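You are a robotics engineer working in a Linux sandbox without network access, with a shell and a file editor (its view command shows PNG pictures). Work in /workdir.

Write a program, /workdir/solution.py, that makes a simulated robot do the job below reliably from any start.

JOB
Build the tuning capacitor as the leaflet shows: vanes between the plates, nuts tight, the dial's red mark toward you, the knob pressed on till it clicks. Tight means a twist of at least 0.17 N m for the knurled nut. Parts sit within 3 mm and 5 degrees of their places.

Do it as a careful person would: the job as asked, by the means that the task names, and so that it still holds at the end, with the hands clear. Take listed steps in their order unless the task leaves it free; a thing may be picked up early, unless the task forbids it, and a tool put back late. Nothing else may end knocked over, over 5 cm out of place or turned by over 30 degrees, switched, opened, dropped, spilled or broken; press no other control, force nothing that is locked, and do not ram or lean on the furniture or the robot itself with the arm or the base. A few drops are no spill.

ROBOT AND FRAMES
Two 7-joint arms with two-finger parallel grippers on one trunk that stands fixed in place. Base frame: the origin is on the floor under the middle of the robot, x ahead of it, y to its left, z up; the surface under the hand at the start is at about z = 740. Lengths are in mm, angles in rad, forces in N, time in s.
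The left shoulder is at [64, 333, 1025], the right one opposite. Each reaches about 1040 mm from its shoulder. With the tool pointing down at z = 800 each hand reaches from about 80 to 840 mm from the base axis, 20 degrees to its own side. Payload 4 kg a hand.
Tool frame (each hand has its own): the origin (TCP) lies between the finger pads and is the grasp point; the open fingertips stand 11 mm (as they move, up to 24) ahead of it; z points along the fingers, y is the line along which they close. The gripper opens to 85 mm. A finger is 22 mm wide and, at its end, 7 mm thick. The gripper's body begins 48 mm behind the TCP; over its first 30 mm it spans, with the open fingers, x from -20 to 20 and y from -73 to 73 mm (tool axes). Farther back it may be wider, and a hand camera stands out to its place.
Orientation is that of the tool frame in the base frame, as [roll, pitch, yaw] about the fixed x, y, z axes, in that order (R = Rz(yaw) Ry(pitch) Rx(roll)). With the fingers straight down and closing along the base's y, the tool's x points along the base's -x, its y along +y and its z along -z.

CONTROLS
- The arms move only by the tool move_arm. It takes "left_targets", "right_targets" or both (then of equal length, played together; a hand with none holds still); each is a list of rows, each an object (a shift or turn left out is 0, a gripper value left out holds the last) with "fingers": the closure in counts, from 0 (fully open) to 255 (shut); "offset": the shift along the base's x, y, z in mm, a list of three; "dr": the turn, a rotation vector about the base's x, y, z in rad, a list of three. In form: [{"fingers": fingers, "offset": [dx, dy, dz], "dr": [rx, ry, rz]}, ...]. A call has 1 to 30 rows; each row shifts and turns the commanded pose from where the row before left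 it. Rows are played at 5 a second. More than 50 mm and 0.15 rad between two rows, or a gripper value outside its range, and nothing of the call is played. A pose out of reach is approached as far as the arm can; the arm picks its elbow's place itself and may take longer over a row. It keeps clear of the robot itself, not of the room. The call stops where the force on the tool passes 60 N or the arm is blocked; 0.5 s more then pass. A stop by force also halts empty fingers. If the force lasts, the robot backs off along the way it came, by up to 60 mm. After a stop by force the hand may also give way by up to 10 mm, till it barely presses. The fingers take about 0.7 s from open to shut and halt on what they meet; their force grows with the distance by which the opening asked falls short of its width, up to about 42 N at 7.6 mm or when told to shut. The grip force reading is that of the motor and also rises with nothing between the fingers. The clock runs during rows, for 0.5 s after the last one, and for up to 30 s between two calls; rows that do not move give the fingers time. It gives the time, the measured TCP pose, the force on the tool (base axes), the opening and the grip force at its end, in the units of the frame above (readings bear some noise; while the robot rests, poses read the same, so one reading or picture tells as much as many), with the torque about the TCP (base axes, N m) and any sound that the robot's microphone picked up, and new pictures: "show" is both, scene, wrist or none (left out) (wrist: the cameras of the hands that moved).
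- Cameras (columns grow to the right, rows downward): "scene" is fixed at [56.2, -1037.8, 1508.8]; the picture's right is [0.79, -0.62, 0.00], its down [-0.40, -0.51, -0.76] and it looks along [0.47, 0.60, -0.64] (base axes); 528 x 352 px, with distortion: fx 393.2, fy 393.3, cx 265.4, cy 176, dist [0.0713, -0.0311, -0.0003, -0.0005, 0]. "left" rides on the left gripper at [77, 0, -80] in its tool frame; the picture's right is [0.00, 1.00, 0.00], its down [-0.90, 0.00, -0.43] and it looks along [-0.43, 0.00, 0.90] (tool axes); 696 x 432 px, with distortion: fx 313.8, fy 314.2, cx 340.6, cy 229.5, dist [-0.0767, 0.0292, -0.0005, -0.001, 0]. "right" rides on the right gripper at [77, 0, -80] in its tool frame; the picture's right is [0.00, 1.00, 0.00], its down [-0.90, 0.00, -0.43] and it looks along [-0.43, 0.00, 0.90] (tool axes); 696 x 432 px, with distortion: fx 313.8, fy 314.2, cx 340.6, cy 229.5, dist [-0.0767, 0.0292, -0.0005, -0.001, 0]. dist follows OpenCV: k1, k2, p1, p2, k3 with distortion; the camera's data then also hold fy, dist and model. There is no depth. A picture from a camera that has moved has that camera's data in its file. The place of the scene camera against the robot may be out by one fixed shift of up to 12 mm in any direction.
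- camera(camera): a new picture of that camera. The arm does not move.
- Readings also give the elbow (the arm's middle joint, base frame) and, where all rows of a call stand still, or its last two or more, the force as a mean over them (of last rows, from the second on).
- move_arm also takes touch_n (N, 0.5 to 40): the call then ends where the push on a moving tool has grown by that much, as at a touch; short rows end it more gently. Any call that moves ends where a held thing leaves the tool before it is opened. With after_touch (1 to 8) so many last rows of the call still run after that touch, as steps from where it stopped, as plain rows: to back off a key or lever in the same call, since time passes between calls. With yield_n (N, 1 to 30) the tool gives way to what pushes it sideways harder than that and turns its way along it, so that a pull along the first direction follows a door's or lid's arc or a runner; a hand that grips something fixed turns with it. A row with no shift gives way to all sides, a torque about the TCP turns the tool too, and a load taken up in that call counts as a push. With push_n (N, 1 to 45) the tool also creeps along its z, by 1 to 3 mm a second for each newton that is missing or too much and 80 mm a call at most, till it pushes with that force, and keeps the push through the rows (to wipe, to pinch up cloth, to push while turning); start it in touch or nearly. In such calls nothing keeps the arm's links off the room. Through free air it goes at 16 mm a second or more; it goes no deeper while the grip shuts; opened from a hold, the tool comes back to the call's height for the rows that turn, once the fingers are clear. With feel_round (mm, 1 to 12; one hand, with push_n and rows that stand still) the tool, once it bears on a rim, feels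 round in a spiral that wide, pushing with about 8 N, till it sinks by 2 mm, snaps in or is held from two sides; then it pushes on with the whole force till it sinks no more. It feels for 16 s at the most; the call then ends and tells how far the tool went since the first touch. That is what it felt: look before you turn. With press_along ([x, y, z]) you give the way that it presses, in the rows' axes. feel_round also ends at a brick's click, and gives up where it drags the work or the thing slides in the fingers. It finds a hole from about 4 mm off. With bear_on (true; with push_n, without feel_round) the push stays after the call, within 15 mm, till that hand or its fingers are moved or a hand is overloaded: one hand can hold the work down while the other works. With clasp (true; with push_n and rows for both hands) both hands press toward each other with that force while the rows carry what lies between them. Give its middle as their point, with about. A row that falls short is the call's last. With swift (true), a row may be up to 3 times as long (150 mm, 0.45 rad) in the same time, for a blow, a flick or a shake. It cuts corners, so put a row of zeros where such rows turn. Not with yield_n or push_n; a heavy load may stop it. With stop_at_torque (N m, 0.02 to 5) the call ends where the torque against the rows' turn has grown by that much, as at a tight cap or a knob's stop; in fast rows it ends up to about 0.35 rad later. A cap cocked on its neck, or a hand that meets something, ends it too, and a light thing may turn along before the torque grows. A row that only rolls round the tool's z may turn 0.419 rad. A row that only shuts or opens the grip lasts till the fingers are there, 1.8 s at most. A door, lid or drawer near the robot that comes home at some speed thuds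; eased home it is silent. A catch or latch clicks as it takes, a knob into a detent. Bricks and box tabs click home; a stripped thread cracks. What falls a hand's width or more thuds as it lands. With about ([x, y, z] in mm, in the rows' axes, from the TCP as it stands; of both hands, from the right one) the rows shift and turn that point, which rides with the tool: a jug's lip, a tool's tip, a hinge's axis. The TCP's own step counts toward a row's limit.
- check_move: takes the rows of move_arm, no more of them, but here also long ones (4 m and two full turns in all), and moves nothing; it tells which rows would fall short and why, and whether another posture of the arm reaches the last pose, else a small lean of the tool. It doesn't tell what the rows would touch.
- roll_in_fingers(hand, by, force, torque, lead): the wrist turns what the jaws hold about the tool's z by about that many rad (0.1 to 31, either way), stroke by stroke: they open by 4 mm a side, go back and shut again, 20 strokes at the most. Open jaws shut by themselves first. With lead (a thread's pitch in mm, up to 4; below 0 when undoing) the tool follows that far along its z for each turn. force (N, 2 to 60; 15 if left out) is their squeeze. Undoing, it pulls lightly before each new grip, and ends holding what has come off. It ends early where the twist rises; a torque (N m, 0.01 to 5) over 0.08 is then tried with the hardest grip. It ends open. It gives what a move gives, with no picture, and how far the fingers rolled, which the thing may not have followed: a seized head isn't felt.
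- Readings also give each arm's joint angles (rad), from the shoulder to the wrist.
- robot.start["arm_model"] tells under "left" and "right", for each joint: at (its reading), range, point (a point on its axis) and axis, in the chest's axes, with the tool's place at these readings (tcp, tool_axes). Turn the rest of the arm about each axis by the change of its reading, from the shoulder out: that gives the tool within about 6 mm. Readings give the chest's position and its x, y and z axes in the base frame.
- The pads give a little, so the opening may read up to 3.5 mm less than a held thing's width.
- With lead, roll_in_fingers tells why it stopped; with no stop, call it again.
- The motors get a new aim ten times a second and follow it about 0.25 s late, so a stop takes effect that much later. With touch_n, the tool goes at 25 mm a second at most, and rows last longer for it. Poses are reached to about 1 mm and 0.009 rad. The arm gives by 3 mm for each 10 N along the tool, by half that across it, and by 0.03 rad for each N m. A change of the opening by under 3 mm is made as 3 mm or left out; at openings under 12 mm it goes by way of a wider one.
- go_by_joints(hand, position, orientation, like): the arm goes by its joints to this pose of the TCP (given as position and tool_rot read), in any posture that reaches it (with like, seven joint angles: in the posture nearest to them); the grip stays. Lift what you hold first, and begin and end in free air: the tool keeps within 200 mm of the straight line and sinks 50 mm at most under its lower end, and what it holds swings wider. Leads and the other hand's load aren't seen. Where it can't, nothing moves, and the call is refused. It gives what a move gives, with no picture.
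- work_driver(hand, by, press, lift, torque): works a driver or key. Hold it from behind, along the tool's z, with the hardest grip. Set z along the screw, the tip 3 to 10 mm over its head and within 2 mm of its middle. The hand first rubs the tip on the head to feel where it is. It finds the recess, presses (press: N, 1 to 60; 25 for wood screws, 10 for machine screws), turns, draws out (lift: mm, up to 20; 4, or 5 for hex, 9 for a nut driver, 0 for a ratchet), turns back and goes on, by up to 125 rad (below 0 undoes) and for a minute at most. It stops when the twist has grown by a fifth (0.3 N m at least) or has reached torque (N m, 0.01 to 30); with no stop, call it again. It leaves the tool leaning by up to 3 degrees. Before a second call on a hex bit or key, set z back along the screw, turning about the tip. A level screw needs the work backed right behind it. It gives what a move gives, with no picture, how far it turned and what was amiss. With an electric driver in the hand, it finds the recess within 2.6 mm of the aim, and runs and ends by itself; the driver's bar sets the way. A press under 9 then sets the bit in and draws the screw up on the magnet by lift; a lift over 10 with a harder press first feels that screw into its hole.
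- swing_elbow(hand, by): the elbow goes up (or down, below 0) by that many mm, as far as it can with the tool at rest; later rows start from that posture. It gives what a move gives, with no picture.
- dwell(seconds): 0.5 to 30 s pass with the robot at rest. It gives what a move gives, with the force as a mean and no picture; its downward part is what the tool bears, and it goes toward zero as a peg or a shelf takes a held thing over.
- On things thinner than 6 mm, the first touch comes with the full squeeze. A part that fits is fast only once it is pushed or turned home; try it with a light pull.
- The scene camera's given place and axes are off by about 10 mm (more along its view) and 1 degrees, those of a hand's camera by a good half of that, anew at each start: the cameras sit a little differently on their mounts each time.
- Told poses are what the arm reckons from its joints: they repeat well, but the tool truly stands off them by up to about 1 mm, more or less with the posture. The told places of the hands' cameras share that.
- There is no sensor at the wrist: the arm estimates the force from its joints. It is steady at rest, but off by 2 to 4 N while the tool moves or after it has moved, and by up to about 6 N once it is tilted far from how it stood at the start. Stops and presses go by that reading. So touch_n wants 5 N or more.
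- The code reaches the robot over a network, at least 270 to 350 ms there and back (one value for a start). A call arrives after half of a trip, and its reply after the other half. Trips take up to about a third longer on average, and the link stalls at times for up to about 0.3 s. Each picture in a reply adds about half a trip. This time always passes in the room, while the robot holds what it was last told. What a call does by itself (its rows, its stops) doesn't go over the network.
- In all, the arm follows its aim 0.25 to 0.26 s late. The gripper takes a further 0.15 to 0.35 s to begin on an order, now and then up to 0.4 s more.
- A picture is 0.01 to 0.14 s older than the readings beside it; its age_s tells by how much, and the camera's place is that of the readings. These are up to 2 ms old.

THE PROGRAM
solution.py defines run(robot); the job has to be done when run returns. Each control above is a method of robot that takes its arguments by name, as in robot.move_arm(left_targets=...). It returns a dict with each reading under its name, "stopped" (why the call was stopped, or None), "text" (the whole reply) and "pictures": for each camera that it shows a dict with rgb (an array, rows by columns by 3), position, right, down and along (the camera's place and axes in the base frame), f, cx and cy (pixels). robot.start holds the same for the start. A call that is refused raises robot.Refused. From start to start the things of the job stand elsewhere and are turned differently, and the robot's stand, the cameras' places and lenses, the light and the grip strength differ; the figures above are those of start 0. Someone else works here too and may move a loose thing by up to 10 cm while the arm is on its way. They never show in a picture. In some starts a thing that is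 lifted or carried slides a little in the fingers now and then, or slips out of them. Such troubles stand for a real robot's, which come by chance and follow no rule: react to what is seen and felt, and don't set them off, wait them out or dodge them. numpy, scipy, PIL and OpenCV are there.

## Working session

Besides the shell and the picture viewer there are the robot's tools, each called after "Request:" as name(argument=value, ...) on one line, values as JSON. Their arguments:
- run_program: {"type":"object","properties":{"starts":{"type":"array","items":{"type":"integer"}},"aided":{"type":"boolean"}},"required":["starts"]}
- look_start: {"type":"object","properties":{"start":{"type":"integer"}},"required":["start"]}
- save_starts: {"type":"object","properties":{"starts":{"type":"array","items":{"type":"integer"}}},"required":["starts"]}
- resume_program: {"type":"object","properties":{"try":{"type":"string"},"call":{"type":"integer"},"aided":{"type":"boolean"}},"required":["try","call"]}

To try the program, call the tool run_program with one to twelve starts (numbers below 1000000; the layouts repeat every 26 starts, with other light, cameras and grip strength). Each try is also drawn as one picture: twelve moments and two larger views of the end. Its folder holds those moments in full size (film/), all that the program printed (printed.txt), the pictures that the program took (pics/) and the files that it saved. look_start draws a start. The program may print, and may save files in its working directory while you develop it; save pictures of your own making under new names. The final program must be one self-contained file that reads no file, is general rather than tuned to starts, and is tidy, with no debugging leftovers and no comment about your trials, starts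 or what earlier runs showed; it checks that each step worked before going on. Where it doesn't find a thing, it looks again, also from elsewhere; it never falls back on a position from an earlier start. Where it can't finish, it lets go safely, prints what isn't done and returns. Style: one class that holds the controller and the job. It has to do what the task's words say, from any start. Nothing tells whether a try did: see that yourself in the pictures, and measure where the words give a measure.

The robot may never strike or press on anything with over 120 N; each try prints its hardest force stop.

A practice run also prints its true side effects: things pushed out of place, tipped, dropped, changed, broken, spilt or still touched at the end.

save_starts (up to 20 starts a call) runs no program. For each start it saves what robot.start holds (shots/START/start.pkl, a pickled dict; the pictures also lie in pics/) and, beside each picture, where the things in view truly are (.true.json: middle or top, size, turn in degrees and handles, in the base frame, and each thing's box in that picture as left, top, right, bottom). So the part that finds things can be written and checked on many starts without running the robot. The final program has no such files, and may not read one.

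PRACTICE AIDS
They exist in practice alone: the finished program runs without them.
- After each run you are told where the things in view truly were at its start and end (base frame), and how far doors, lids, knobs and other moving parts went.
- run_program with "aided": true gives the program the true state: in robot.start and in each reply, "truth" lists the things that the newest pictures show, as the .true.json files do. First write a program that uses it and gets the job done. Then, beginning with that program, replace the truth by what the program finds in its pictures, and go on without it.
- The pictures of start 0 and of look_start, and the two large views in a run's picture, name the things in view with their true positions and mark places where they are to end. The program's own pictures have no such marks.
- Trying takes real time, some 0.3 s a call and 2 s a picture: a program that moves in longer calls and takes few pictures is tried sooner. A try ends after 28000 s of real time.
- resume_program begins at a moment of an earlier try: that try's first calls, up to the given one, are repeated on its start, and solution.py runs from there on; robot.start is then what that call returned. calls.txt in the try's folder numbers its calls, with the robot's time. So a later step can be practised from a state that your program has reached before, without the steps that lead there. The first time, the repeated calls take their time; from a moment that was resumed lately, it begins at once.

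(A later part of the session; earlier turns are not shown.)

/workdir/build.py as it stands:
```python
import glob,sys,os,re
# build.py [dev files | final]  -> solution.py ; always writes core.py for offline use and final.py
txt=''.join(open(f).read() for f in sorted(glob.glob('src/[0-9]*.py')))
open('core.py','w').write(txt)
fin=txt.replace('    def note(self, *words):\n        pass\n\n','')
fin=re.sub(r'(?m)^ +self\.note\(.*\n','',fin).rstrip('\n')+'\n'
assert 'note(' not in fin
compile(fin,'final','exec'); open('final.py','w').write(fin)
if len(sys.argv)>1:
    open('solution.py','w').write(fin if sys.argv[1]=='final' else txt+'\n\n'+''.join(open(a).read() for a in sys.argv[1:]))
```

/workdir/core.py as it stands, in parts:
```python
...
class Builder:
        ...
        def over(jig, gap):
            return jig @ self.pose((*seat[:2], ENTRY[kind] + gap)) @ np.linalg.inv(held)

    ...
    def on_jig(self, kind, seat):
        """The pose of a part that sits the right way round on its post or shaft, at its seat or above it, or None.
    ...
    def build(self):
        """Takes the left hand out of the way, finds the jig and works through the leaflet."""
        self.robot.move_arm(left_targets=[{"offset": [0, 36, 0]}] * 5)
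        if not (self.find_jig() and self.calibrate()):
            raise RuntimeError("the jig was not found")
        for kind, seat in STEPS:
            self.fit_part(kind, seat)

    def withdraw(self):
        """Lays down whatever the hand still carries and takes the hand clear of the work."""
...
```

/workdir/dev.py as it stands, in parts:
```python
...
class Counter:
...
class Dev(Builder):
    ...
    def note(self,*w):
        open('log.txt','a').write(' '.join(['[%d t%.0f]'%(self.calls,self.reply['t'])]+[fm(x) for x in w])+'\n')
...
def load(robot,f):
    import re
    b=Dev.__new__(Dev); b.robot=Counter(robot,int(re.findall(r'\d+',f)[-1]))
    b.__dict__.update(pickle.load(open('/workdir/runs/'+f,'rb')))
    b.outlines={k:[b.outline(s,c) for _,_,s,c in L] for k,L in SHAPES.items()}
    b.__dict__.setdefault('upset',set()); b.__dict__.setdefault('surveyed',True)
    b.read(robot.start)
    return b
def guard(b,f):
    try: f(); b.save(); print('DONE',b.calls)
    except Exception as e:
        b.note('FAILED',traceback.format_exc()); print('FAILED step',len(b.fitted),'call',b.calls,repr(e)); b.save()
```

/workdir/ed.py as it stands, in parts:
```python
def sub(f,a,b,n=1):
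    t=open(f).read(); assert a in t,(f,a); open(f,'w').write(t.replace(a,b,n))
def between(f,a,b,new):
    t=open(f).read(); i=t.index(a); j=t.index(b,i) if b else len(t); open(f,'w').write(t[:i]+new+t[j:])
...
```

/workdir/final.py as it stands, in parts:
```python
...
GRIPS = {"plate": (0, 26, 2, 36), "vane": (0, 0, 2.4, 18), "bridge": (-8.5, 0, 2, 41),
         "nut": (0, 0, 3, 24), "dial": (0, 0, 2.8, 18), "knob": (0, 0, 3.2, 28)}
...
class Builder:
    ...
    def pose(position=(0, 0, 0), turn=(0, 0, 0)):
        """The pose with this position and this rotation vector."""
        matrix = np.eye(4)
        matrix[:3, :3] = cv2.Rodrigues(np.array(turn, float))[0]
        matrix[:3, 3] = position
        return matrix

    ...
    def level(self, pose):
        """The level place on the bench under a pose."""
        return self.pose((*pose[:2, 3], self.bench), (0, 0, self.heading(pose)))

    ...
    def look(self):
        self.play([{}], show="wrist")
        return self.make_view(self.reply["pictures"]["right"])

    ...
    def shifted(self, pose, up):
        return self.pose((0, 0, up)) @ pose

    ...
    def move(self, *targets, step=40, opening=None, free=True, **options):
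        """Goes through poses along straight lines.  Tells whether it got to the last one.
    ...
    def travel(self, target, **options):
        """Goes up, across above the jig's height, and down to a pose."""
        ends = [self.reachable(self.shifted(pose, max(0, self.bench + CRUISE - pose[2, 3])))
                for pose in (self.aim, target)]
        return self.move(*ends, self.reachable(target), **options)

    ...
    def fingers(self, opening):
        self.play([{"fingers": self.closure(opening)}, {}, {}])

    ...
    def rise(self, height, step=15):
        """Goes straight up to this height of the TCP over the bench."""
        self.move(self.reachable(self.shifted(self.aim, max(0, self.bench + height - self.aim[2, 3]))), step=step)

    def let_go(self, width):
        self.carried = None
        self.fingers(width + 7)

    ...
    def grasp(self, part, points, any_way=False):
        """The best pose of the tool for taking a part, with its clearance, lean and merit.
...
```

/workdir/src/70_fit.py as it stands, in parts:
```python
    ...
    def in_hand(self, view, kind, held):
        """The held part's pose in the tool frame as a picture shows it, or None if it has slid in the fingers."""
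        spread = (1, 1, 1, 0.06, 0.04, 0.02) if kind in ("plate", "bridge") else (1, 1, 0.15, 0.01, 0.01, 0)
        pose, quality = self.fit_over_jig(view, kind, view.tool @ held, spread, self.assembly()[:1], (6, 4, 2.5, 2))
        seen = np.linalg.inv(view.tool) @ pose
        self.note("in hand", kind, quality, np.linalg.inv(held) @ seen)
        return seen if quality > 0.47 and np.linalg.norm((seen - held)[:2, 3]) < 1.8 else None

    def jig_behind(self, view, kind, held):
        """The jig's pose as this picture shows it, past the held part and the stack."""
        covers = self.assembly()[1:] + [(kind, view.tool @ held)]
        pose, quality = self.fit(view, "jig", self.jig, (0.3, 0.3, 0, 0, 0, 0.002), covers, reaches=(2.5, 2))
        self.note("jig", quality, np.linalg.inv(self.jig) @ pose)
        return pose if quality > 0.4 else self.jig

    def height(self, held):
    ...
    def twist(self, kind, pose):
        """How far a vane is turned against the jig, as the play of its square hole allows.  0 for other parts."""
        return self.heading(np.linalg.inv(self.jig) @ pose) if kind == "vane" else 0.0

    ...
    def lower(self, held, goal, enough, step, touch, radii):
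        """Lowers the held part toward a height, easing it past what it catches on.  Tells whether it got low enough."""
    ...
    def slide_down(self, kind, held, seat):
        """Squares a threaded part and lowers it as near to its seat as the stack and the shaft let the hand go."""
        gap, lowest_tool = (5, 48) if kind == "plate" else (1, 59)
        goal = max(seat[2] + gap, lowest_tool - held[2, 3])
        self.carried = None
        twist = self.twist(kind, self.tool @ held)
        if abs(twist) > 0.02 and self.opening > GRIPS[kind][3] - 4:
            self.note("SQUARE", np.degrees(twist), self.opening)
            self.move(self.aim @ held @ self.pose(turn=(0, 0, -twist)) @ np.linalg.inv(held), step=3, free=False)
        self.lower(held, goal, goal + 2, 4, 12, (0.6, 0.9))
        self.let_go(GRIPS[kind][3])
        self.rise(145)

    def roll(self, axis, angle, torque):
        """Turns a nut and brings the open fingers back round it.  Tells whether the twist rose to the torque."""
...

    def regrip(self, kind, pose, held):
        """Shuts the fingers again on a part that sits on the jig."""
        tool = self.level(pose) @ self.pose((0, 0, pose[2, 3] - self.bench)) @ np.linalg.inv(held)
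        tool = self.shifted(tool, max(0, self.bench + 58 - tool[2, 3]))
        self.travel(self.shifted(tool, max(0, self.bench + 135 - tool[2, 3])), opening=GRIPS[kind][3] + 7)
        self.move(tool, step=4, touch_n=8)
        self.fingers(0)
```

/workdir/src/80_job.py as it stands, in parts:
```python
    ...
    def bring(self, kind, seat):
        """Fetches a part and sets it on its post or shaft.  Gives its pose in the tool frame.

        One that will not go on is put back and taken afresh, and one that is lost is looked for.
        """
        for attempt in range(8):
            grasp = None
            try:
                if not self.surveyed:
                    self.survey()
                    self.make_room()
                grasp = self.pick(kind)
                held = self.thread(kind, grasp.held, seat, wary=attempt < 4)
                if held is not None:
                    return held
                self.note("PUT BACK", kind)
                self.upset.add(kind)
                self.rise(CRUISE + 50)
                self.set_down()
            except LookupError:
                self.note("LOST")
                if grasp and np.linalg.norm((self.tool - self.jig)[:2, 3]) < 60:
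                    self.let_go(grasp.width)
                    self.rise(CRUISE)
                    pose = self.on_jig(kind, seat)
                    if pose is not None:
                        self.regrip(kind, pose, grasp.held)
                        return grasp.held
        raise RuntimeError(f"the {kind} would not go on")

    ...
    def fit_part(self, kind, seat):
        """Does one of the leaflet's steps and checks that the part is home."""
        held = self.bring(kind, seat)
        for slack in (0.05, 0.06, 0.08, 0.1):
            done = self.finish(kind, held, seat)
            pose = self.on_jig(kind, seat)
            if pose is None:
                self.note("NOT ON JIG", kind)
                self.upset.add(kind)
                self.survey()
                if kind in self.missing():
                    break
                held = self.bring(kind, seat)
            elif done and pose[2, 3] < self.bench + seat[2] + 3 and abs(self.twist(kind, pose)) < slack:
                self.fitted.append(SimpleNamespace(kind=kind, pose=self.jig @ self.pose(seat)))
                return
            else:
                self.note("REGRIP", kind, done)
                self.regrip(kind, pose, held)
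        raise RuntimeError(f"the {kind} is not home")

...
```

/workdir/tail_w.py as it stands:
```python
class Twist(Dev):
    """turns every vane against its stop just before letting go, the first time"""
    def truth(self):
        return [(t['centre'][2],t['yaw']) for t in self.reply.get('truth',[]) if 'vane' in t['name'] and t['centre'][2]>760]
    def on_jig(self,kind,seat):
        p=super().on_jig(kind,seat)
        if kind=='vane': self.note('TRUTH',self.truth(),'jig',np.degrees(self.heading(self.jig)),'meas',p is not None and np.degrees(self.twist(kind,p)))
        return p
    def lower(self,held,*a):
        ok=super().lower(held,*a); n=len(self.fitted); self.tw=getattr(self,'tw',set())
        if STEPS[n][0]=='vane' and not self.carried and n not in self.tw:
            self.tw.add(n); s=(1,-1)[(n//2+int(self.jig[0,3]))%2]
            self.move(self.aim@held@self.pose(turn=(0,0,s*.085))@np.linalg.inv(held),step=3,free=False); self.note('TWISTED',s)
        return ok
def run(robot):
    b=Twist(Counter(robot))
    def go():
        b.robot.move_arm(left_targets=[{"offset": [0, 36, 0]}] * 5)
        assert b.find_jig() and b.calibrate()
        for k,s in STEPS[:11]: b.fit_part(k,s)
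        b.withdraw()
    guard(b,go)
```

```bash
cd /workdir && for s in 45 46 39; do echo == $s; grep -E 'TRUTH|TWISTED|SQUARE|REGRIP|PUT|LOST|seated vane' runs/040_start$s/log.txt | sed -E 's/\.00//g' | cut -c1-150; done
```

```text
== 45
[66 t139] TWISTED -1
[70 t148] seated vane 0.81 [-0.52 -0.03 -1.77 -0.15 -1.63 -1.43] 0 180
[70 t148] TRUTH ((773 -92)) jig 0.14 meas -1.43
[110 t218] TWISTED 1
[114 t227] seated vane 0.84 [-0.36 0.03 -1.93 -0.48 -0.89 5.18] 0 180
[114 t227] TRUTH ((781 -85) (772 -92)) jig 0.14 meas 5.18
[114 t227] REGRIP vane True
[117 t238] SQUARE 5.25 17.90
[123 t249] seated vane 0.81 [-0.58 0.12 -1.35 -0.22 -1.98 -2.28] 0 180
[123 t249] TRUTH ((781 -92) (772 -92)) jig 0.14 meas -2.28
[163 t320] TWISTED -1
[167 t328] seated vane 0.85 [-0.38 0.48 -1.47 -0.55 -0.09 -4.49] 0 180
[167 t328] TRUTH ((781 -92) (772 -92) (790 -95)) jig 0.14 meas -4.49
[167 t328] REGRIP vane True
[170 t339] SQUARE -4.79 17.90
[176 t350] seated vane 0.84 [-0.49 0.28 -0.97 -0.38 -0.77 3.23] 0 180
[176 t350] TRUTH ((781 -89) (772 -92) (790 -87)) jig 0.14 meas 3.23
[216 t419] TWISTED 1
[220 t427] seated vane 0.83 [-0.41 0.11 -1.18 -0.05 -0.74 3.64] 0 180
[220 t427] TRUTH ((781 -89) (799 -86) (772 -92) (790 -87)) jig 0.14 meas 3.64
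[220 t427] REGRIP vane True
[223 t437] SQUARE 3.79 17.90
[229 t448] seated vane 0.86 [-0.42 0.26 -1.77 -0.29 -1.10 -1.83] 0 180
[229 t448] TRUTH ((781 -89) (799 -92) (772 -92) (790 -88)) jig 0.14 meas -1.83
[269 t516] TWISTED -1
[273 t525] seated vane 0.85 [-0.54 0.09 -1.23 0.11 -0.86 -5.43] 0 180
[273 t525] TRUTH ((781 -89) (799 -92) (772 -92) (808 -95) (790 -88)) jig 0.14 meas -5.43
[273 t525] REGRIP vane True
[276 t534] SQUARE -5.36 17.90
[282 t545] seated vane 0.86 [-0.52 0.04 -1.17 -0.44 -1.29 4.40] 0 180
[282 t545] TRUTH ((781 -89) (799 -91) (772 -92) (808 -86) (790 -88)) jig 0.14 meas 4.39
[282 t545] REGRIP vane True
[285 t554] SQUARE 4.50 17.90
[291 t565] seated vane 0.84 [-0.54 0.28 -1.27 -0.50 -1.25 -1.78] 0 180
[291 t565] TRUTH ((781 -89) (799 -91) (772 -92) (808 -92) (790 -88)) jig 0.14 meas -1.78
== 46
[66 t147] TWISTED 1
[70 t155] seated vane 0.90 [-0.40 -0.04 -1.53 0.08 -0.93 4.37] 0 180
[70 t155] TRUTH ((773 -85)) jig 0.07 meas 4.37
[70 t155] REGRIP vane True
[82 t191] seated vane 0.88 [-0.34 0.24 -1.64 0.13 -1.01 0.75] 0 180
[82 t191] TRUTH ((773 -89)) jig 0.07 meas 0.75
[122 t265] TWISTED -1
[126 t274] seated vane 0.87 [-0.50 -0.17 -1.29 1.01 -1.07 -5.29] 0 180
[126 t274] TRUTH ((772 -89) (781 -95)) jig 0.07 meas -5.28
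[126 t274] REGRIP vane True
[129 t286] SQUARE -5.09 17.90
[135 t297] seated vane 0.91 [-0.48 -0.26 -1.22 0.16 -0.96 2.67] 0 180
[135 t297] TRUTH ((772 -88) (781 -87)) jig 0.07 meas 2.67
[175 t370] TWISTED 1
[179 t379] seated vane 0.91 [-0.49 -0.11 -0.57 0.23 -0.14 3.75] 0 180
[179 t379] TRUTH ((790 -86) (772 -88) (781 -87)) jig 0.07 meas 3.75
[179 t379] REGRIP vane True
[182 t390] SQUARE 3.76 17.90
[188 t401] seated vane 0.86 [-0.53 -0.15 -0.56 0.81 -0.45 -0.66] 0 180
[188 t401] TRUTH ((790 -90) (772 -88) (781 -87)) jig 0.07 meas -0.66
[228 t473] TWISTED -1
[232 t482] seated vane 0.90 [-0.41 0.21 -1.14 -0.14 -0.46 -4.04] 0 180
[232 t482] TRUTH ((790 -90) (799 -94) (772 -88) (781 -87)) jig 0.07 meas -4.04
[232 t482] REGRIP vane True
[235 t492] SQUARE -4.04 17.90
[241 t503] seated vane 0.91 [-0.52 0.25 -0.72 -0.27 -1.14 0.39] 0 180
[241 t503] TRUTH ((790 -90) (799 -90) (772 -88) (781 -87)) jig 0.07 meas 0.39
[281 t576] TWISTED 1
[285 t584] seated vane 0.90 [-0.50 -0.22 -0.79 0.30 -0.70 4.26] 0 180
[285 t584] TRUTH ((790 -90) (799 -90) (772 -88) (808 -86) (781 -87)) jig 0.07 meas 4.26
[285 t584] REGRIP vane True
[288 t594] SQUARE 4.34 17.90
[294 t605] seated vane 0.93 [-0.55 -0.28 -0.57 1.10 -0.51 -0.42] 0 180
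[294 t605] TRUTH ((790 -90) (799 -90) (772 -88) (808 -90) (781 -87)) jig 0.07 meas -0.42
[302 t623] LOST
== 39
[75 t150] TWISTED 1
[79 t158] seated vane 0.93 [-0.44 0.10 -1.66 -0.55 -1.34 1.47] 0 180
[79 t158] TRUTH ((773 -89)) jig 0.22 meas 1.46
[119 t227] TWISTED -1
[123 t236] seated vane 0.95 [-0.41 0.09 -1.74 0.35 -0.73 -4.31] 0 180
[123 t236] TRUTH ((772 -89) (781 -94)) jig 0.22 meas -4.31
[123 t236] REGRIP vane True
[126 t247] SQUARE -4.19 18.10
[132 t258] seated vane 0.96 [-0.46 0.09 -1.61 -0.32 -1.04 0.37] 0 180
[132 t258] TRUTH ((772 -89) (781 -90)) jig 0.22 meas 0.36
[172 t326] TWISTED 1
[176 t334] seated vane 0.94 [-0.42 0.23 -1.02 -0.06 -0.37 4.51] 0 180
[176 t334] TRUTH ((790 -85) (772 -89) (781 -90)) jig 0.22 meas 4.51
[176 t334] REGRIP vane True
[179 t345] SQUARE 4.70 18.10
[185 t356] seated vane 0.94 [-0.58 0.08 -0.60 0.07 -0.74 -0.15] 0 180
[185 t356] TRUTH ((790 -90) (772 -89) (781 -90)) jig 0.22 meas -0.15
[225 t424] TWISTED -1
[229 t432] seated vane 0.97 [-0.40 0.03 -1.37 0.47 -0.48 -4.64] 0 180
[229 t432] TRUTH ((799 -95) (790 -90) (772 -89) (781 -90)) jig 0.22 meas -4.64
[229 t432] REGRIP vane True
[232 t442] SQUARE -4.49 18.10
[238 t453] seated vane 0.98 [-0.56 -0.22 -1.18 -0.14 -1.47 0.03] 0 180
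[238 t453] TRUTH ((799 -90) (790 -90) (772 -89) (781 -90)) jig 0.22 meas 0.03
[278 t519] TWISTED 1
[282 t527] seated vane 0.93 [-0.53 0.14 -1.01 -0.48 -0.59 5.22] 0 180
[282 t527] TRUTH ((799 -90) (790 -90) (772 -89) (808 -85) (781 -90)) jig 0.22 meas 5.21
[282 t527] REGRIP vane True
[285 t537] SQUARE 5.34 18.10
[291 t548] seated vane 0.91 [-0.57 0.38 -0.98 -0.82 -0.81 -2.29] 0 180
[291 t548] TRUTH ((799 -91) (790 -90) (772 -89) (808 -92) (781 -90)) jig 0.22 meas -2.30
```

```bash
cd /workdir && awk '/^\[7[0-9] |^\[8[0-2] /' runs/040_start46/log.txt | cut -c1-190; awk '/^\[27[3-9] |^\[28[0-2] /' runs/040_start45/log.txt | cut -c1-190
```

```text
[70 t155] seated vane 0.90 [-0.40 -0.04 -1.53 0.08 -0.93 4.37] 0.00 180
[70 t155] TRUTH ((773.00 -85.00)) jig 0.07 meas 4.37
[70 t155] REGRIP vane True
[74 t168] lowered [0.14 -0.23 34.59 0.02 -0.11 4.50]
[76 t175] lowered [0.14 -0.23 34.59 0.02 -0.11 4.62]
[78 t182] lowered [0.14 -0.23 34.59 0.02 -0.11 4.73]
[82 t191] seated vane 0.88 [-0.34 0.24 -1.64 0.13 -1.01 0.75] 0.00 180
[82 t191] TRUTH ((773.00 -89.00)) jig 0.07 meas 0.75
[82 t191] == step 2 plate
[273 t525] seated vane 0.85 [-0.54 0.09 -1.23 0.11 -0.86 -5.43] 0.00 180
[273 t525] TRUTH ((781.00 -89.00) (799.00 -92.00) (772.00 -92.00) (808.00 -95.00) (790.00 -88.00)) jig 0.14 meas -5.43
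[273 t525] REGRIP vane True
[276 t534] SQUARE -5.36 17.90
[278 t537] lowered [0.25 0.64 65.53 -0.15 -0.32 -0.03]
[282 t545] seated vane 0.86 [-0.52 0.04 -1.17 -0.44 -1.29 4.40] 0.00 180
[282 t545] TRUTH ((781.00 -89.00) (799.00 -91.00) (772.00 -92.00) (808.00 -86.00) (790.00 -88.00)) jig 0.14 meas 4.39
[282 t545] REGRIP vane True
```

```bash
cd /workdir && for s in 45 46 39; do awk '/== step 1 /,/== step 2/' runs/040_start$s/log.txt | cut -c1-170 | grep -v 'jig 0\|approach\|aligned'; done; cat > t40.py <<'E'
import pickle
for n in (70,82):
    p,r,d=pickle.load(open('runs/040_start46/v%03d.pkl'%n,'rb')); print(r['right_position'],d['bench'])
E
python3 t40.py; sed -n 70,82p runs/040_start46/calls.txt
```

```text
[47 t103] == step 1 vane
[53 t116] take vane [-0.16 0.27 26.99 -127.10 127.32 -0.23] 17.90 [0.22 -0.26 -0.89 0.09 -0.29 0.22]
[56 t121] in hand vane 0.73 [0.52 -0.23 -0.09 -0.46 0.03 0.26]
[59 t126] in hand vane 0.78 [-0.03 -0.03 -0.08 -0.46 0.10 -0.34]
[62 t132] lowered [0.11 -0.10 82.23 0.28 0.07 -0.01]
[63 t133] in hand vane 0.57 [-0.20 0.16 -0.04 -0.22 0.15 0.48]
[65 t138] lowered [0.02 -0.04 31.29 0.06 0.21 0.47]
[66 t139] TWISTED -1
[70 t148] seated vane 0.81 [-0.52 -0.03 -1.77 -0.15 -1.63 -1.43] 0.00 180
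[70 t148] == step 2 plate
[47 t107] == step 1 vane
[53 t120] take vane [0.34 0.11 26.72 -137.79 -115.46 0.52] 17.50 [-0.22 -0.02 -0.32 0.03 -0.40 0.08]
[56 t128] in hand vane 0.70 [0.15 0.70 -0.04 -0.29 0.15 -0.16]
[59 t133] in hand vane 0.71 [0.08 -0.09 -0.05 -0.06 0.14 0.02]
[62 t139] lowered [-0.04 0.03 82.31 -0.15 0.13 -0.15]
[63 t141] in hand vane 0.67 [-0.14 -0.05 -0.03 0.06 0.18 -0.62]
[65 t145] lowered [-0.18 0.19 30.98 -0.09 0.31 -0.77]
[66 t147] TWISTED 1
[70 t155] seated vane 0.90 [-0.40 -0.04 -1.53 0.08 -0.93 4.37] 0.00 180
[70 t155] REGRIP vane True
[74 t168] lowered [0.14 -0.23 34.59 0.02 -0.11 4.50]
[76 t175] lowered [0.14 -0.23 34.59 0.02 -0.11 4.62]
[78 t182] lowered [0.14 -0.23 34.59 0.02 -0.11 4.73]
[82 t191] seated vane 0.88 [-0.34 0.24 -1.64 0.13 -1.01 0.75] 0.00 180
[82 t191] == step 2 plate
[56 t116] == step 1 vane
[62 t128] take vane [0.81 0.33 26.23 -127.34 127.12 0.36] 18.10 [-0.68 -0.31 0.27 -0.21 -0.11 -0.10]
[65 t133] in hand vane 0.76 [0.37 -0.76 -0.10 -0.41 0.05 -0.09]
[68 t137] in hand vane 0.80 [-0.03 0.09 -0.09 -0.31 0.11 -0.05]
[71 t143] lowered [-0.06 -0.19 81.83 0.25 -0.02 -0.37]
[72 t144] in hand vane 0.64 [-0.13 0.19 -0.05 -0.22 0.21 0.37]
[74 t149] lowered [0.22 -0.38 32.88 -0.14 -0.05 0.40]
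[75 t150] TWISTED 1
[79 t158] seated vane 0.93 [-0.44 0.10 -1.66 -0.55 -1.34 1.47] 0.00 180
[79 t158] == step 2 plate
[590.9, -469.4, 897.2] 739.5882819058005
[591.5, -469.2, 897.9] 739.5882819058005
70 155.4 s move_arm
71 160.0 s move_arm
72 165.0 s move_arm
73 167.1 s move_arm
74 168.2 s move_arm
75 174.0 s move_arm
76 175.0 s move_arm
77 180.7 s move_arm
78 181.8 s move_arm
79 184.2 s move_arm
80 186.3 s move_arm
81 189.8 s move_arm
82 190.9 s move_arm
```

```bash
cd /workdir && cat > tmp/e61.py <<'E'
from ed import *
between(F,'        self.carried = None\n        twist = self.twist','        self.let_go(GRIPS[kind][3])\n        self.rise(145)\n\n    def roll','''        self.carried, twist = None, self.twist(kind, self.tool @ held)
        if self.opening > GRIPS[kind][3] - 4:
            if abs(twist) > 0.02:
                self.note("SQUARE", np.degrees(twist), self.opening)
                self.move(self.aim @ held @ self.pose(turn=(0, 0, -twist)) @ np.linalg.inv(held), step=3, free=False)
            self.lower(held, goal, goal + 2, 4, 12, (0.6, 0.9))
''')
sub(F,'''                        return pose
        return None''','''                        return self.shifted(pose, max(0, self.bench + seat[2] - pose[2, 3]))
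        return None''')
between(F,'    def regrip(',None,'''    def regrip(self, kind, pose, held):
        """Shuts the fingers again on a part that sits on the jig.  Gives its pose in the tool frame."""
        tool = self.level(pose) @ self.pose((0, 0, pose[2, 3] - self.bench)) @ np.linalg.inv(held)
        tool = self.shifted(tool, max(0, self.bench + 56.5 - tool[2, 3]))
        self.travel(self.shifted(tool, max(0, self.bench + 135 - tool[2, 3])), opening=GRIPS[kind][3] + 7)
        self.move(tool, step=4, touch_n=8)
        self.fingers(0)
        self.note("regripped", self.opening, np.linalg.inv(tool) @ self.tool)
        seen = self.in_hand(self.look(), kind, np.linalg.inv(self.tool) @ pose) if kind == "vane" else None
        return held if seen is None else seen

''')
sub(J,'''                        self.regrip(kind, pose, grasp.held)
                        return grasp.held
''','''                        return self.regrip(kind, pose, grasp.held)
''')
sub(J,'                self.regrip(kind, pose, held)\n','                held = self.regrip(kind, pose, held)\n')
E
tail -c 200 src/70_fit.py | cat -A | tail -4; head -3 src/80_job.py; PYTHONPATH=. python3 tmp/e61.py; sed -i 's/for k,s in STEPS\[:11\]/for k,s in STEPS[:6]/; s/s\*.085/s*.1/' tail_w.py; python3 build.py dev.py tail_w.py; awk 'length>120' final.py; sed -n '/def slide_down/,/def roll/p;/def regrip/,/def bring/p' final.py
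```

```text
        self.travel(self.shifted(tool, max(0, self.bench + 135 - tool[2, 3])), opening=GRIPS[kind][3] + 7)$
        self.move(tool, step=4, touch_n=8)$
        self.fingers(0)$
$
    # ------------------------------------------------------------------ the job

    def bring(self, kind, seat):
    def slide_down(self, kind, held, seat):
        """Squares a threaded part and lowers it as near to its seat as the stack and the shaft let the hand go."""
        gap, lowest_tool = (5, 48) if kind == "plate" else (1, 59)
        goal = max(seat[2] + gap, lowest_tool - held[2, 3])
        self.carried, twist = None, self.twist(kind, self.tool @ held)
        if self.opening > GRIPS[kind][3] - 4:
            if abs(twist) > 0.02:
                self.move(self.aim @ held @ self.pose(turn=(0, 0, -twist)) @ np.linalg.inv(held), step=3, free=False)
            self.lower(held, goal, goal + 2, 4, 12, (0.6, 0.9))
        self.let_go(GRIPS[kind][3])
        self.rise(145)

    def roll(self, axis, angle, torque):
    def regrip(self, kind, pose, held):
        """Shuts the fingers again on a part that sits on the jig.  Gives its pose in the tool frame."""
        tool = self.level(pose) @ self.pose((0, 0, pose[2, 3] - self.bench)) @ np.linalg.inv(held)
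        tool = self.shifted(tool, max(0, self.bench + 56.5 - tool[2, 3]))
        self.travel(self.shifted(tool, max(0, self.bench + 135 - tool[2, 3])), opening=GRIPS[kind][3] + 7)
        self.move(tool, step=4, touch_n=8)
        self.fingers(0)
        seen = self.in_hand(self.look(), kind, np.linalg.inv(self.tool) @ pose) if kind == "vane" else None
        return held if seen is None else seen

    # ------------------------------------------------------------------ the job

    def bring(self, kind, seat):
```

Request:
run_program(starts=[45,46,39,41], aided=true)

```text
start 45: the program ran to its end; ended at 379 s after 189 calls; force stops 0; side effects: none; picture: runs/041_start45/film.png
truly, at the start (base frame, mm): stator plate middle [525.0, -335.0, 745.0], turned -78.0 degrees; rotor vane middle [486.0, -547.0, 745.0], turned -83.0 degrees; stator plate middle [403.0, -335.0, 745.0], turned -98.0 degrees; rotor vane middle [529.0, -648.0, 745.0], turned -111.0 degrees; stator plate middle [593.0, -329.0, 745.0], turned -88.0 degrees; rotor vane middle [690.0, -492.0, 745.0], turned -48.0 degrees; stator plate middle [488.0, -186.0, 745.0], turned -89.0 degrees; rotor vane middle [593.0, -660.0, 745.0], turned -94.0 degrees; stator plate middle [689.0, -381.0, 745.0], turned 34.0 degrees; rotor vane middle [666.0, -595.0, 745.0], turned -70.0 degrees; stator plate middle [584.0, -197.0, 745.0], turned -83.0 degrees; ceramic bridge middle [425.0, -449.0, 746.0], turned -140.0 degrees; tuning dial middle [669.0, -675.0, 745.0], turned 19.0 degrees; knurled nut middle [439.0, -656.0, 748.0], turned 92.0 degrees; knurled nut middle [571.0, -793.0, 748.0], turned 79.0 degrees; tuning knob middle [636.0, -751.0, 749.0], turned -124.0 degrees
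truly, at the end (base frame, mm): stator plate middle [593.0, -470.0, 770.0], turned -90.0 degrees; stator plate middle [403.0, -335.0, 745.0], turned -98.0 degrees; rotor vane middle [529.0, -648.0, 745.0], turned -111.0 degrees; stator plate middle [593.0, -470.0, 761.0], turned -90.0 degrees; rotor vane middle [583.0, -470.0, 772.0], turned -90.0 degrees; stator plate middle [488.0, -186.0, 745.0], turned -89.0 degrees; rotor vane middle [593.0, -660.0, 745.0], turned -94.0 degrees; stator plate middle [593.0, -470.0, 779.0], turned -90.0 degrees; rotor vane middle [583.0, -470.0, 790.0], turned -90.0 degrees; stator plate middle [584.0, -197.0, 745.0], turned -83.0 degrees; ceramic bridge middle [425.0, -449.0, 746.0], turned -140.0 degrees; tuning dial middle [669.0, -675.0, 745.0], turned 19.0 degrees; knurled nut middle [439.0, -656.0, 748.0], turned 92.0 degrees; knurled nut middle [571.0, -793.0, 748.0], turned 79.0 degrees; tuning knob middle [636.0, -751.0, 749.0], turned -124.0 degrees; tuning capacitor leaflet middle [855.0, -540.0, 873.0], turned -90.0 degrees
DONE 189

start 46: the program ran to its end; ended at 418 s after 200 calls; force stops 0; side effects: none; picture: runs/041_start46/film.png
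truly, at the start (base frame, mm): stator plate middle [477.0, -353.0, 745.0], turned -72.0 degrees; rotor vane middle [451.0, -492.0, 745.0], turned -86.0 degrees; stator plate middle [518.0, -238.0, 745.0], turned -91.0 degrees; rotor vane middle [469.0, -617.0, 745.0], turned -66.0 degrees; stator plate middle [578.0, -341.0, 745.0], turned -83.0 degrees; rotor vane middle [565.0, -577.0, 745.0], turned 141.0 degrees; stator plate middle [579.0, -190.0, 745.0], turned -82.0 degrees; rotor vane middle [539.0, -669.0, 745.0], turned -83.0 degrees; stator plate middle [673.0, -336.0, 745.0], turned -111.0 degrees; rotor vane middle [643.0, -578.0, 745.0], turned -92.0 degrees; stator plate middle [765.0, -251.0, 745.0], turned -120.0 degrees; ceramic bridge middle [380.0, -332.0, 746.0], turned 132.0 degrees; tuning dial middle [641.0, -650.0, 745.0], turned 6.0 degrees; knurled nut middle [422.0, -740.0, 748.0], turned 127.0 degrees; knurled nut middle [469.0, -735.0, 748.0], turned 84.0 degrees; tuning knob middle [568.0, -759.0, 749.0], turned 5.0 degrees
truly, at the end (base frame, mm): stator plate middle [593.0, -470.0, 770.0], turned -90.0 degrees; rotor vane middle [583.0, -470.0, 790.0], turned -91.0 degrees; stator plate middle [518.0, -238.0, 745.0], turned -91.0 degrees; rotor vane middle [469.0, -617.0, 745.0], turned -66.0 degrees; stator plate middle [593.0, -470.0, 761.0], turned -90.0 degrees; rotor vane middle [584.0, -470.0, 772.0], turned -89.0 degrees; stator plate middle [579.0, -190.0, 745.0], turned -82.0 degrees; rotor vane middle [539.0, -669.0, 745.0], turned -83.0 degrees; stator plate middle [593.0, -470.0, 779.0], turned -90.0 degrees; rotor vane middle [584.0, -470.0, 781.0], turned -90.0 degrees; stator plate middle [765.0, -251.0, 745.0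], turned -120.0 degrees; ceramic bridge middle [380.0, -332.0, 746.0], turned 132.0 degrees; tuning dial middle [641.0, -650.0, 745.0], turned 6.0 degrees; knurled nut middle [422.0, -740.0, 748.0], turned 127.0 degrees; knurled nut middle [469.0, -735.0, 748.0], turned 84.0 degrees; tuning knob middle [568.0, -759.0, 749.0], turned 5.0 degrees
DONE 200

start 39: the program ran to its end; ended at 371 s after 193 calls; force stops 0; side effects: none; picture: runs/041_start39/film.png
truly, at the start (base frame, mm): stator plate middle [481.0, -332.0, 745.0], turned -102.0 degrees; rotor vane middle [449.0, -580.0, 745.0], turned -107.0 degrees; stator plate middle [405.0, -274.0, 745.0], turned -69.0 degrees; rotor vane middle [530.0, -622.0, 745.0], turned -83.0 degrees; stator plate middle [568.0, -344.0, 745.0], turned -83.0 degrees; rotor vane middle [591.0, -578.0, 745.0], turned -80.0 degrees; stator plate middle [527.0, -190.0, 745.0], turned -80.0 degrees; rotor vane middle [594.0, -652.0, 745.0], turned -98.0 degrees; stator plate middle [668.0, -366.0, 745.0], turned -91.0 degrees; rotor vane middle [666.0, -582.0, 745.0], turned -96.0 degrees; stator plate middle [663.0, -237.0, 745.0], turned -57.0 degrees; ceramic bridge middle [458.0, -477.0, 746.0], turned -103.0 degrees; tuning dial middle [684.0, -683.0, 745.0], turned 0.0 degrees; knurled nut middle [468.0, -681.0, 748.0], turned 79.0 degrees; knurled nut middle [524.0, -740.0, 748.0], turned 127.0 degrees; tuning knob middle [601.0, -739.0, 749.0], turned 67.0 degrees
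truly, at the end (base frame, mm): stator plate middle [593.0, -470.0, 779.0], turned -90.0 degrees; rotor vane middle [449.0, -580.0, 745.0], turned -107.0 degrees; stator plate middle [405.0, -274.0, 745.0], turned -69.0 degrees; rotor vane middle [584.0, -470.0, 790.0], turned -90.0 degrees; stator plate middle [593.0, -470.0, 761.0], turned -90.0 degrees; rotor vane middle [584.0, -470.0, 772.0], turned -92.0 degrees; stator plate middle [527.0, -190.0, 745.0], turned -80.0 degrees; rotor vane middle [594.0, -652.0, 745.0], turned -98.0 degrees; stator plate middle [593.0, -470.0, 770.0], turned -90.0 degrees; rotor vane middle [583.0, -470.0, 781.0], turned -90.0 degrees; stator plate middle [663.0, -237.0, 745.0], turned -57.0 degrees; ceramic bridge middle [458.0, -477.0, 746.0], turned -103.0 degrees; tuning dial middle [684.0, -683.0, 745.0], turned 0.0 degrees; knurled nut middle [468.0, -681.0, 748.0], turned 79.0 degrees; knurled nut middle [524.0, -740.0, 748.0], turned 127.0 degrees; tuning knob middle [601.0, -739.0, 749.0], turned 67.0 degrees
DONE 193

start 41: the program ran to its end; ended at 371 s after 191 calls; force stops 0; side effects: none; picture: runs/041_start41/film.png
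truly, at the start (base frame, mm): stator plate middle [424.0, -339.0, 745.0], turned -92.0 degrees; rotor vane middle [425.0, -551.0, 745.0], turned -85.0 degrees; stator plate middle [460.0, -187.0, 745.0], turned -104.0 degrees; rotor vane middle [464.0, -625.0, 745.0], turned -82.0 degrees; stator plate middle [499.0, -339.0, 745.0], turned -91.0 degrees; rotor vane middle [552.0, -583.0, 745.0], turned -85.0 degrees; stator plate middle [523.0, -196.0, 745.0], turned -93.0 degrees; rotor vane middle [526.0, -687.0, 745.0], turned -101.0 degrees; stator plate middle [599.0, -321.0, 745.0], turned -152.0 degrees; rotor vane middle [666.0, -589.0, 745.0], turned -98.0 degrees; stator plate middle [699.0, -239.0, 745.0], turned 15.0 degrees; ceramic bridge middle [636.0, -473.0, 746.0], turned -85.0 degrees; tuning dial middle [665.0, -693.0, 745.0], turned -3.0 degrees; knurled nut middle [473.0, -760.0, 748.0], turned -155.0 degrees; knurled nut middle [401.0, -650.0, 748.0], turned 83.0 degrees; tuning knob middle [560.0, -759.0, 749.0], turned 123.0 degrees
truly, at the end (base frame, mm): stator plate middle [543.0, -470.0, 779.0], turned -90.0 degrees; rotor vane middle [534.0, -470.0, 781.0], turned -89.0 degrees; stator plate middle [460.0, -187.0, 745.0], turned -104.0 degrees; rotor vane middle [534.0, -470.0, 790.0], turned -90.0 degrees; stator plate middle [543.0, -470.0, 761.0], turned -90.0 degrees; rotor vane middle [534.0, -470.0, 772.0], turned -87.0 degrees; stator plate middle [523.0, -196.0, 745.0], turned -93.0 degrees; rotor vane middle [526.0, -687.0, 745.0], turned -101.0 degrees; stator plate middle [543.0, -470.0, 770.0], turned -90.0 degrees; rotor vane middle [666.0, -589.0, 745.0], turned -98.0 degrees; stator plate middle [699.0, -239.0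, 745.0], turned 15.0 degrees; ceramic bridge middle [657.0, -410.0, 746.0], turned -85.0 degrees; tuning dial middle [665.0, -693.0, 745.0], turned -3.0 degrees; knurled nut middle [473.0, -760.0, 748.0], turned -155.0 degrees; knurled nut middle [401.0, -650.0, 748.0], turned 83.0 degrees; tuning knob middle [560.0, -759.0, 749.0], turned 123.0 degrees
DONE 191
```

```bash
cd /workdir && for s in 45 46 39 41; do echo == $s; awk '/TWISTED/{f=1} /== step/{f=0} f' runs/041_start$s/log.txt | grep -v 'seated' | sed -E 's/\.00//g' | cut -c1-130; done
```

```text
== 45
[66 t137] TWISTED -1
[70 t146] TRUTH ((773 -94)) jig 0.18 meas -3.59
[70 t146] REGRIP vane True
[73 t157] regripped 17.90 [-0.66 -0.01 -0.51 0.01 0.35 -0.08]
[74 t158] in hand vane 0.52 [-0.02 -0.87 -0.03 0.05 0.17 3.81]
[75 t159] lowered [-0.24 -0.42 29.37 -0.45 -1.13 0.23]
[79 t168] TRUTH ((773 -90)) jig 0.18 meas -0.01
[119 t240] TWISTED 1
[123 t249] TRUTH ((781 -84) (772 -90)) jig 0.18 meas 5.81
[123 t249] REGRIP vane True
[126 t259] regripped 17.90 [-0.47 -0.35 -0.49 0.01 -0.02 0.12]
[127 t260] in hand vane 0.64 [0.77 -0.60 0 0.02 0.10 -0.78]
[127 t260] SQUARE 5.03 17.90
[129 t263] lowered [0.44 -0.32 38.02 -0.42 -0.90 -0.08]
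[133 t272] TRUTH ((781 -90) (772 -90)) jig 0.18 meas -0.06
[173 t344] TWISTED -1
[177 t353] TRUTH ((781 -90) (772 -90) (790 -95)) jig 0.18 meas -4.98
[177 t353] REGRIP vane True
[180 t363] regripped 17.90 [-0.84 -0.08 0.08 0.24 0.01 0.01]
[181 t364] in hand vane 0.49 [0.11 -1.11 -0.03 0.09 0.18 6.31]
[181 t364] SQUARE 1.33 17.90
[183 t366] lowered [-0.37 -0.76 45.98 -0.15 -0.37 -0.10]
[187 t375] TRUTH ((781 -90) (772 -90) (790 -90)) jig 0.18 meas -0.27
== 46
[67 t147] TWISTED 1
[71 t155] TRUTH ((773 -85)) jig 0.14 meas 4.11
[71 t155] REGRIP vane True
[74 t167] regripped 17.90 [-0.58 -0.05 -0.04 0.26 0.10 0.24]
[75 t168] in hand vane 0.61 [0.55 0.79 -0.01 -0.05 0.03 -1.86]
[75 t168] SQUARE 2.25 17.90
[77 t171] lowered [-0.11 0.45 31.20 0.13 -1.17 0.12]
[81 t179] TRUTH ((773 -89)) jig 0.14 meas 0.54
[121 t255] TWISTED -1
[125 t264] TRUTH ((772 -89) (781 -95)) jig 0.14 meas -5.89
[125 t264] REGRIP vane True
[128 t275] regripped 17.90 [-0.43 -0.36 0.82 -0 -0.03 0.08]
[129 t276] in hand vane 0.59 [0.51 -0.76 -0.02 -0.03 0.21 0.90]
[129 t276] SQUARE -5 17.90
[131 t279] lowered [-0.52 -0.81 37.89 0.12 -0.62 -0.16]
[135 t288] TRUTH ((772 -89) (781 -90)) jig 0.14 meas -0.19
[175 t362] TWISTED 1
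[179 t370] TRUTH ((790 -85) (772 -89) (781 -90)) jig 0.14 meas 4.92
[179 t370] REGRIP vane True
[182 t381] regripped 17.90 [-0.37 -0.45 -0.50 -0.19 0.30 0.05]
[183 t382] in hand vane 0.53 [0.72 -0.73 -0.02 -0.13 0.08 -5.80]
[184 t383] lowered [0.24 -0.79 47.08 -0.11 -0.35 -0.87]
[188 t391] TRUTH ((790 -85) (772 -89) (781 -90)) jig 0.14 meas 4.16
[188 t391] REGRIP vane True
[191 t402] regripped 17.50 [0.16 -0.21 0.72 0.16 0.25 -0.24]
[192 t403] in hand vane 0.60 [-0.18 -0.52 -0.03 -0.11 0.21 -5.81]
[192 t403] SQUARE -1.66 17.50
[194 t406] lowered [-0.76 -0.56 46.07 0.18 -0.12 -0.16]
[198 t414] TRUTH ((790 -91) (772 -89) (781 -90)) jig 0.14 meas -1.05
== 39
[66 t133] TWISTED 1
[70 t141] TRUTH ((773 -92)) jig 0.18 meas -1.90
[124 t238] TWISTED -1
[128 t247] TRUTH ((772 -92) (781 -96)) jig 0.18 meas -6.16
[128 t247] REGRIP vane True
[131 t258] regripped 18.10 [0.40 -0.26 0.37 0.22 0.02 -0.32]
[132 t259] in hand vane 0.63 [0.08 -1.01 -0.03 0 0.22 3.24]
[132 t259] SQUARE -2.93 18.10
[134 t261] lowered [-0.54 -1.08 37.67 -0.13 -0.18 -0.23]
[138 t270] TRUTH ((772 -92) (781 -90)) jig 0.18 meas 0.06
[178 t339] TWISTED 1
[182 t347] TRUTH ((790 -85) (772 -92) (781 -90)) jig 0.18 meas 5.08
[182 t347] REGRIP vane True
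[185 t357] regripped 18.10 [0.19 -0 -1.23 0.16 0.18 0.35]
[186 t358] in hand vane 0.67 [0.24 -0.42 -0.02 -0.07 0.13 -5.64]
[187 t359] lowered [-0.10 -0.15 46.38 -0.13 -0.14 -0.55]
[191 t367] TRUTH ((790 -90) (772 -92) (781 -90)) jig 0.18 meas -0.09
== 41
[77 t155] TWISTED 1
[81 t163] TRUTH ((772 -87)) jig -0.14 meas 2.29
[121 t237] TWISTED -1
[125 t246] TRUTH ((781 -95) (772 -87)) jig -0.14 meas -5.33
[125 t246] REGRIP vane True
[128 t257] regripped 18 [-0.28 -0.17 1.08 -0.13 -0.20 0.14]
[129 t258] in hand vane 0.68 [-0.01 -0.83 -0.03 -0.01 0.18 2.48]
[129 t258] SQUARE -2.86 18
[131 t260] lowered [-0.30 -0.85 39.16 0.38 -0.14 -0.15]
[135 t268] TRUTH ((781 -89) (772 -87)) jig -0.14 meas 0.65
[175 t337] TWISTED 1
[179 t345] TRUTH ((781 -89) (790 -85) (772 -87)) jig -0.14 meas 4.66
[179 t345] REGRIP vane True
[182 t355] regripped 18 [-0.68 -0.21 0.13 -0.06 0.02 -0.18]
[183 t356] in hand vane 0.59 [0.35 -0.77 -0.02 -0.13 0.11 0.56]
[183 t356] SQUARE 5.22 18
[185 t359] lowered [-0.17 -1.07 47.07 0.29 0.23 -0.12]
[189 t367] TRUTH ((781 -89) (790 -90) (772 -87)) jig -0.14 meas -0.58
```

```bash
cd /workdir && cat > tail_d3.py <<'E'
class Drop(Dev):
    def plan_drops(self):
        if not hasattr(self,'rng'):
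            r=self.rng=np.random.default_rng(int(self.robot.start['pictures']['right']['rgb'].sum())%100000)
            a=list(r.choice([1,3,5,7,9],3,replace=False)); c=list(11+r.choice(5,1,replace=False))
            self.over={a[0]:0,a[1]:1,a[2]:int(r.integers(2)),c[0]:int(r.integers(2))}
    def lower(self,held,*a):
        self.plan_drops()
        n=len(self.fitted); w=self.over.pop(n,None) if self.carried else None
        if w==0: self.note('DROP above'); self.fingers(self.opening+8)
        ok=super().lower(held,*a)
        if w==1: self.note('DROP threaded'); self.fingers(self.opening+8)
        return ok
    def fit_part(self,kind,seat):
        if kind=='vane' and len(self.fitted) in (1,5,9): self.note('NEGATIVE',self.on_jig(kind,seat) is None)
        super().fit_part(kind,seat)
def run(robot):
    b=Drop(Counter(robot))
    guard(b,lambda:(b.build(),b.withdraw()))
E
python3 build.py dev.py tail_d3.py
```

```text
(no output)
```

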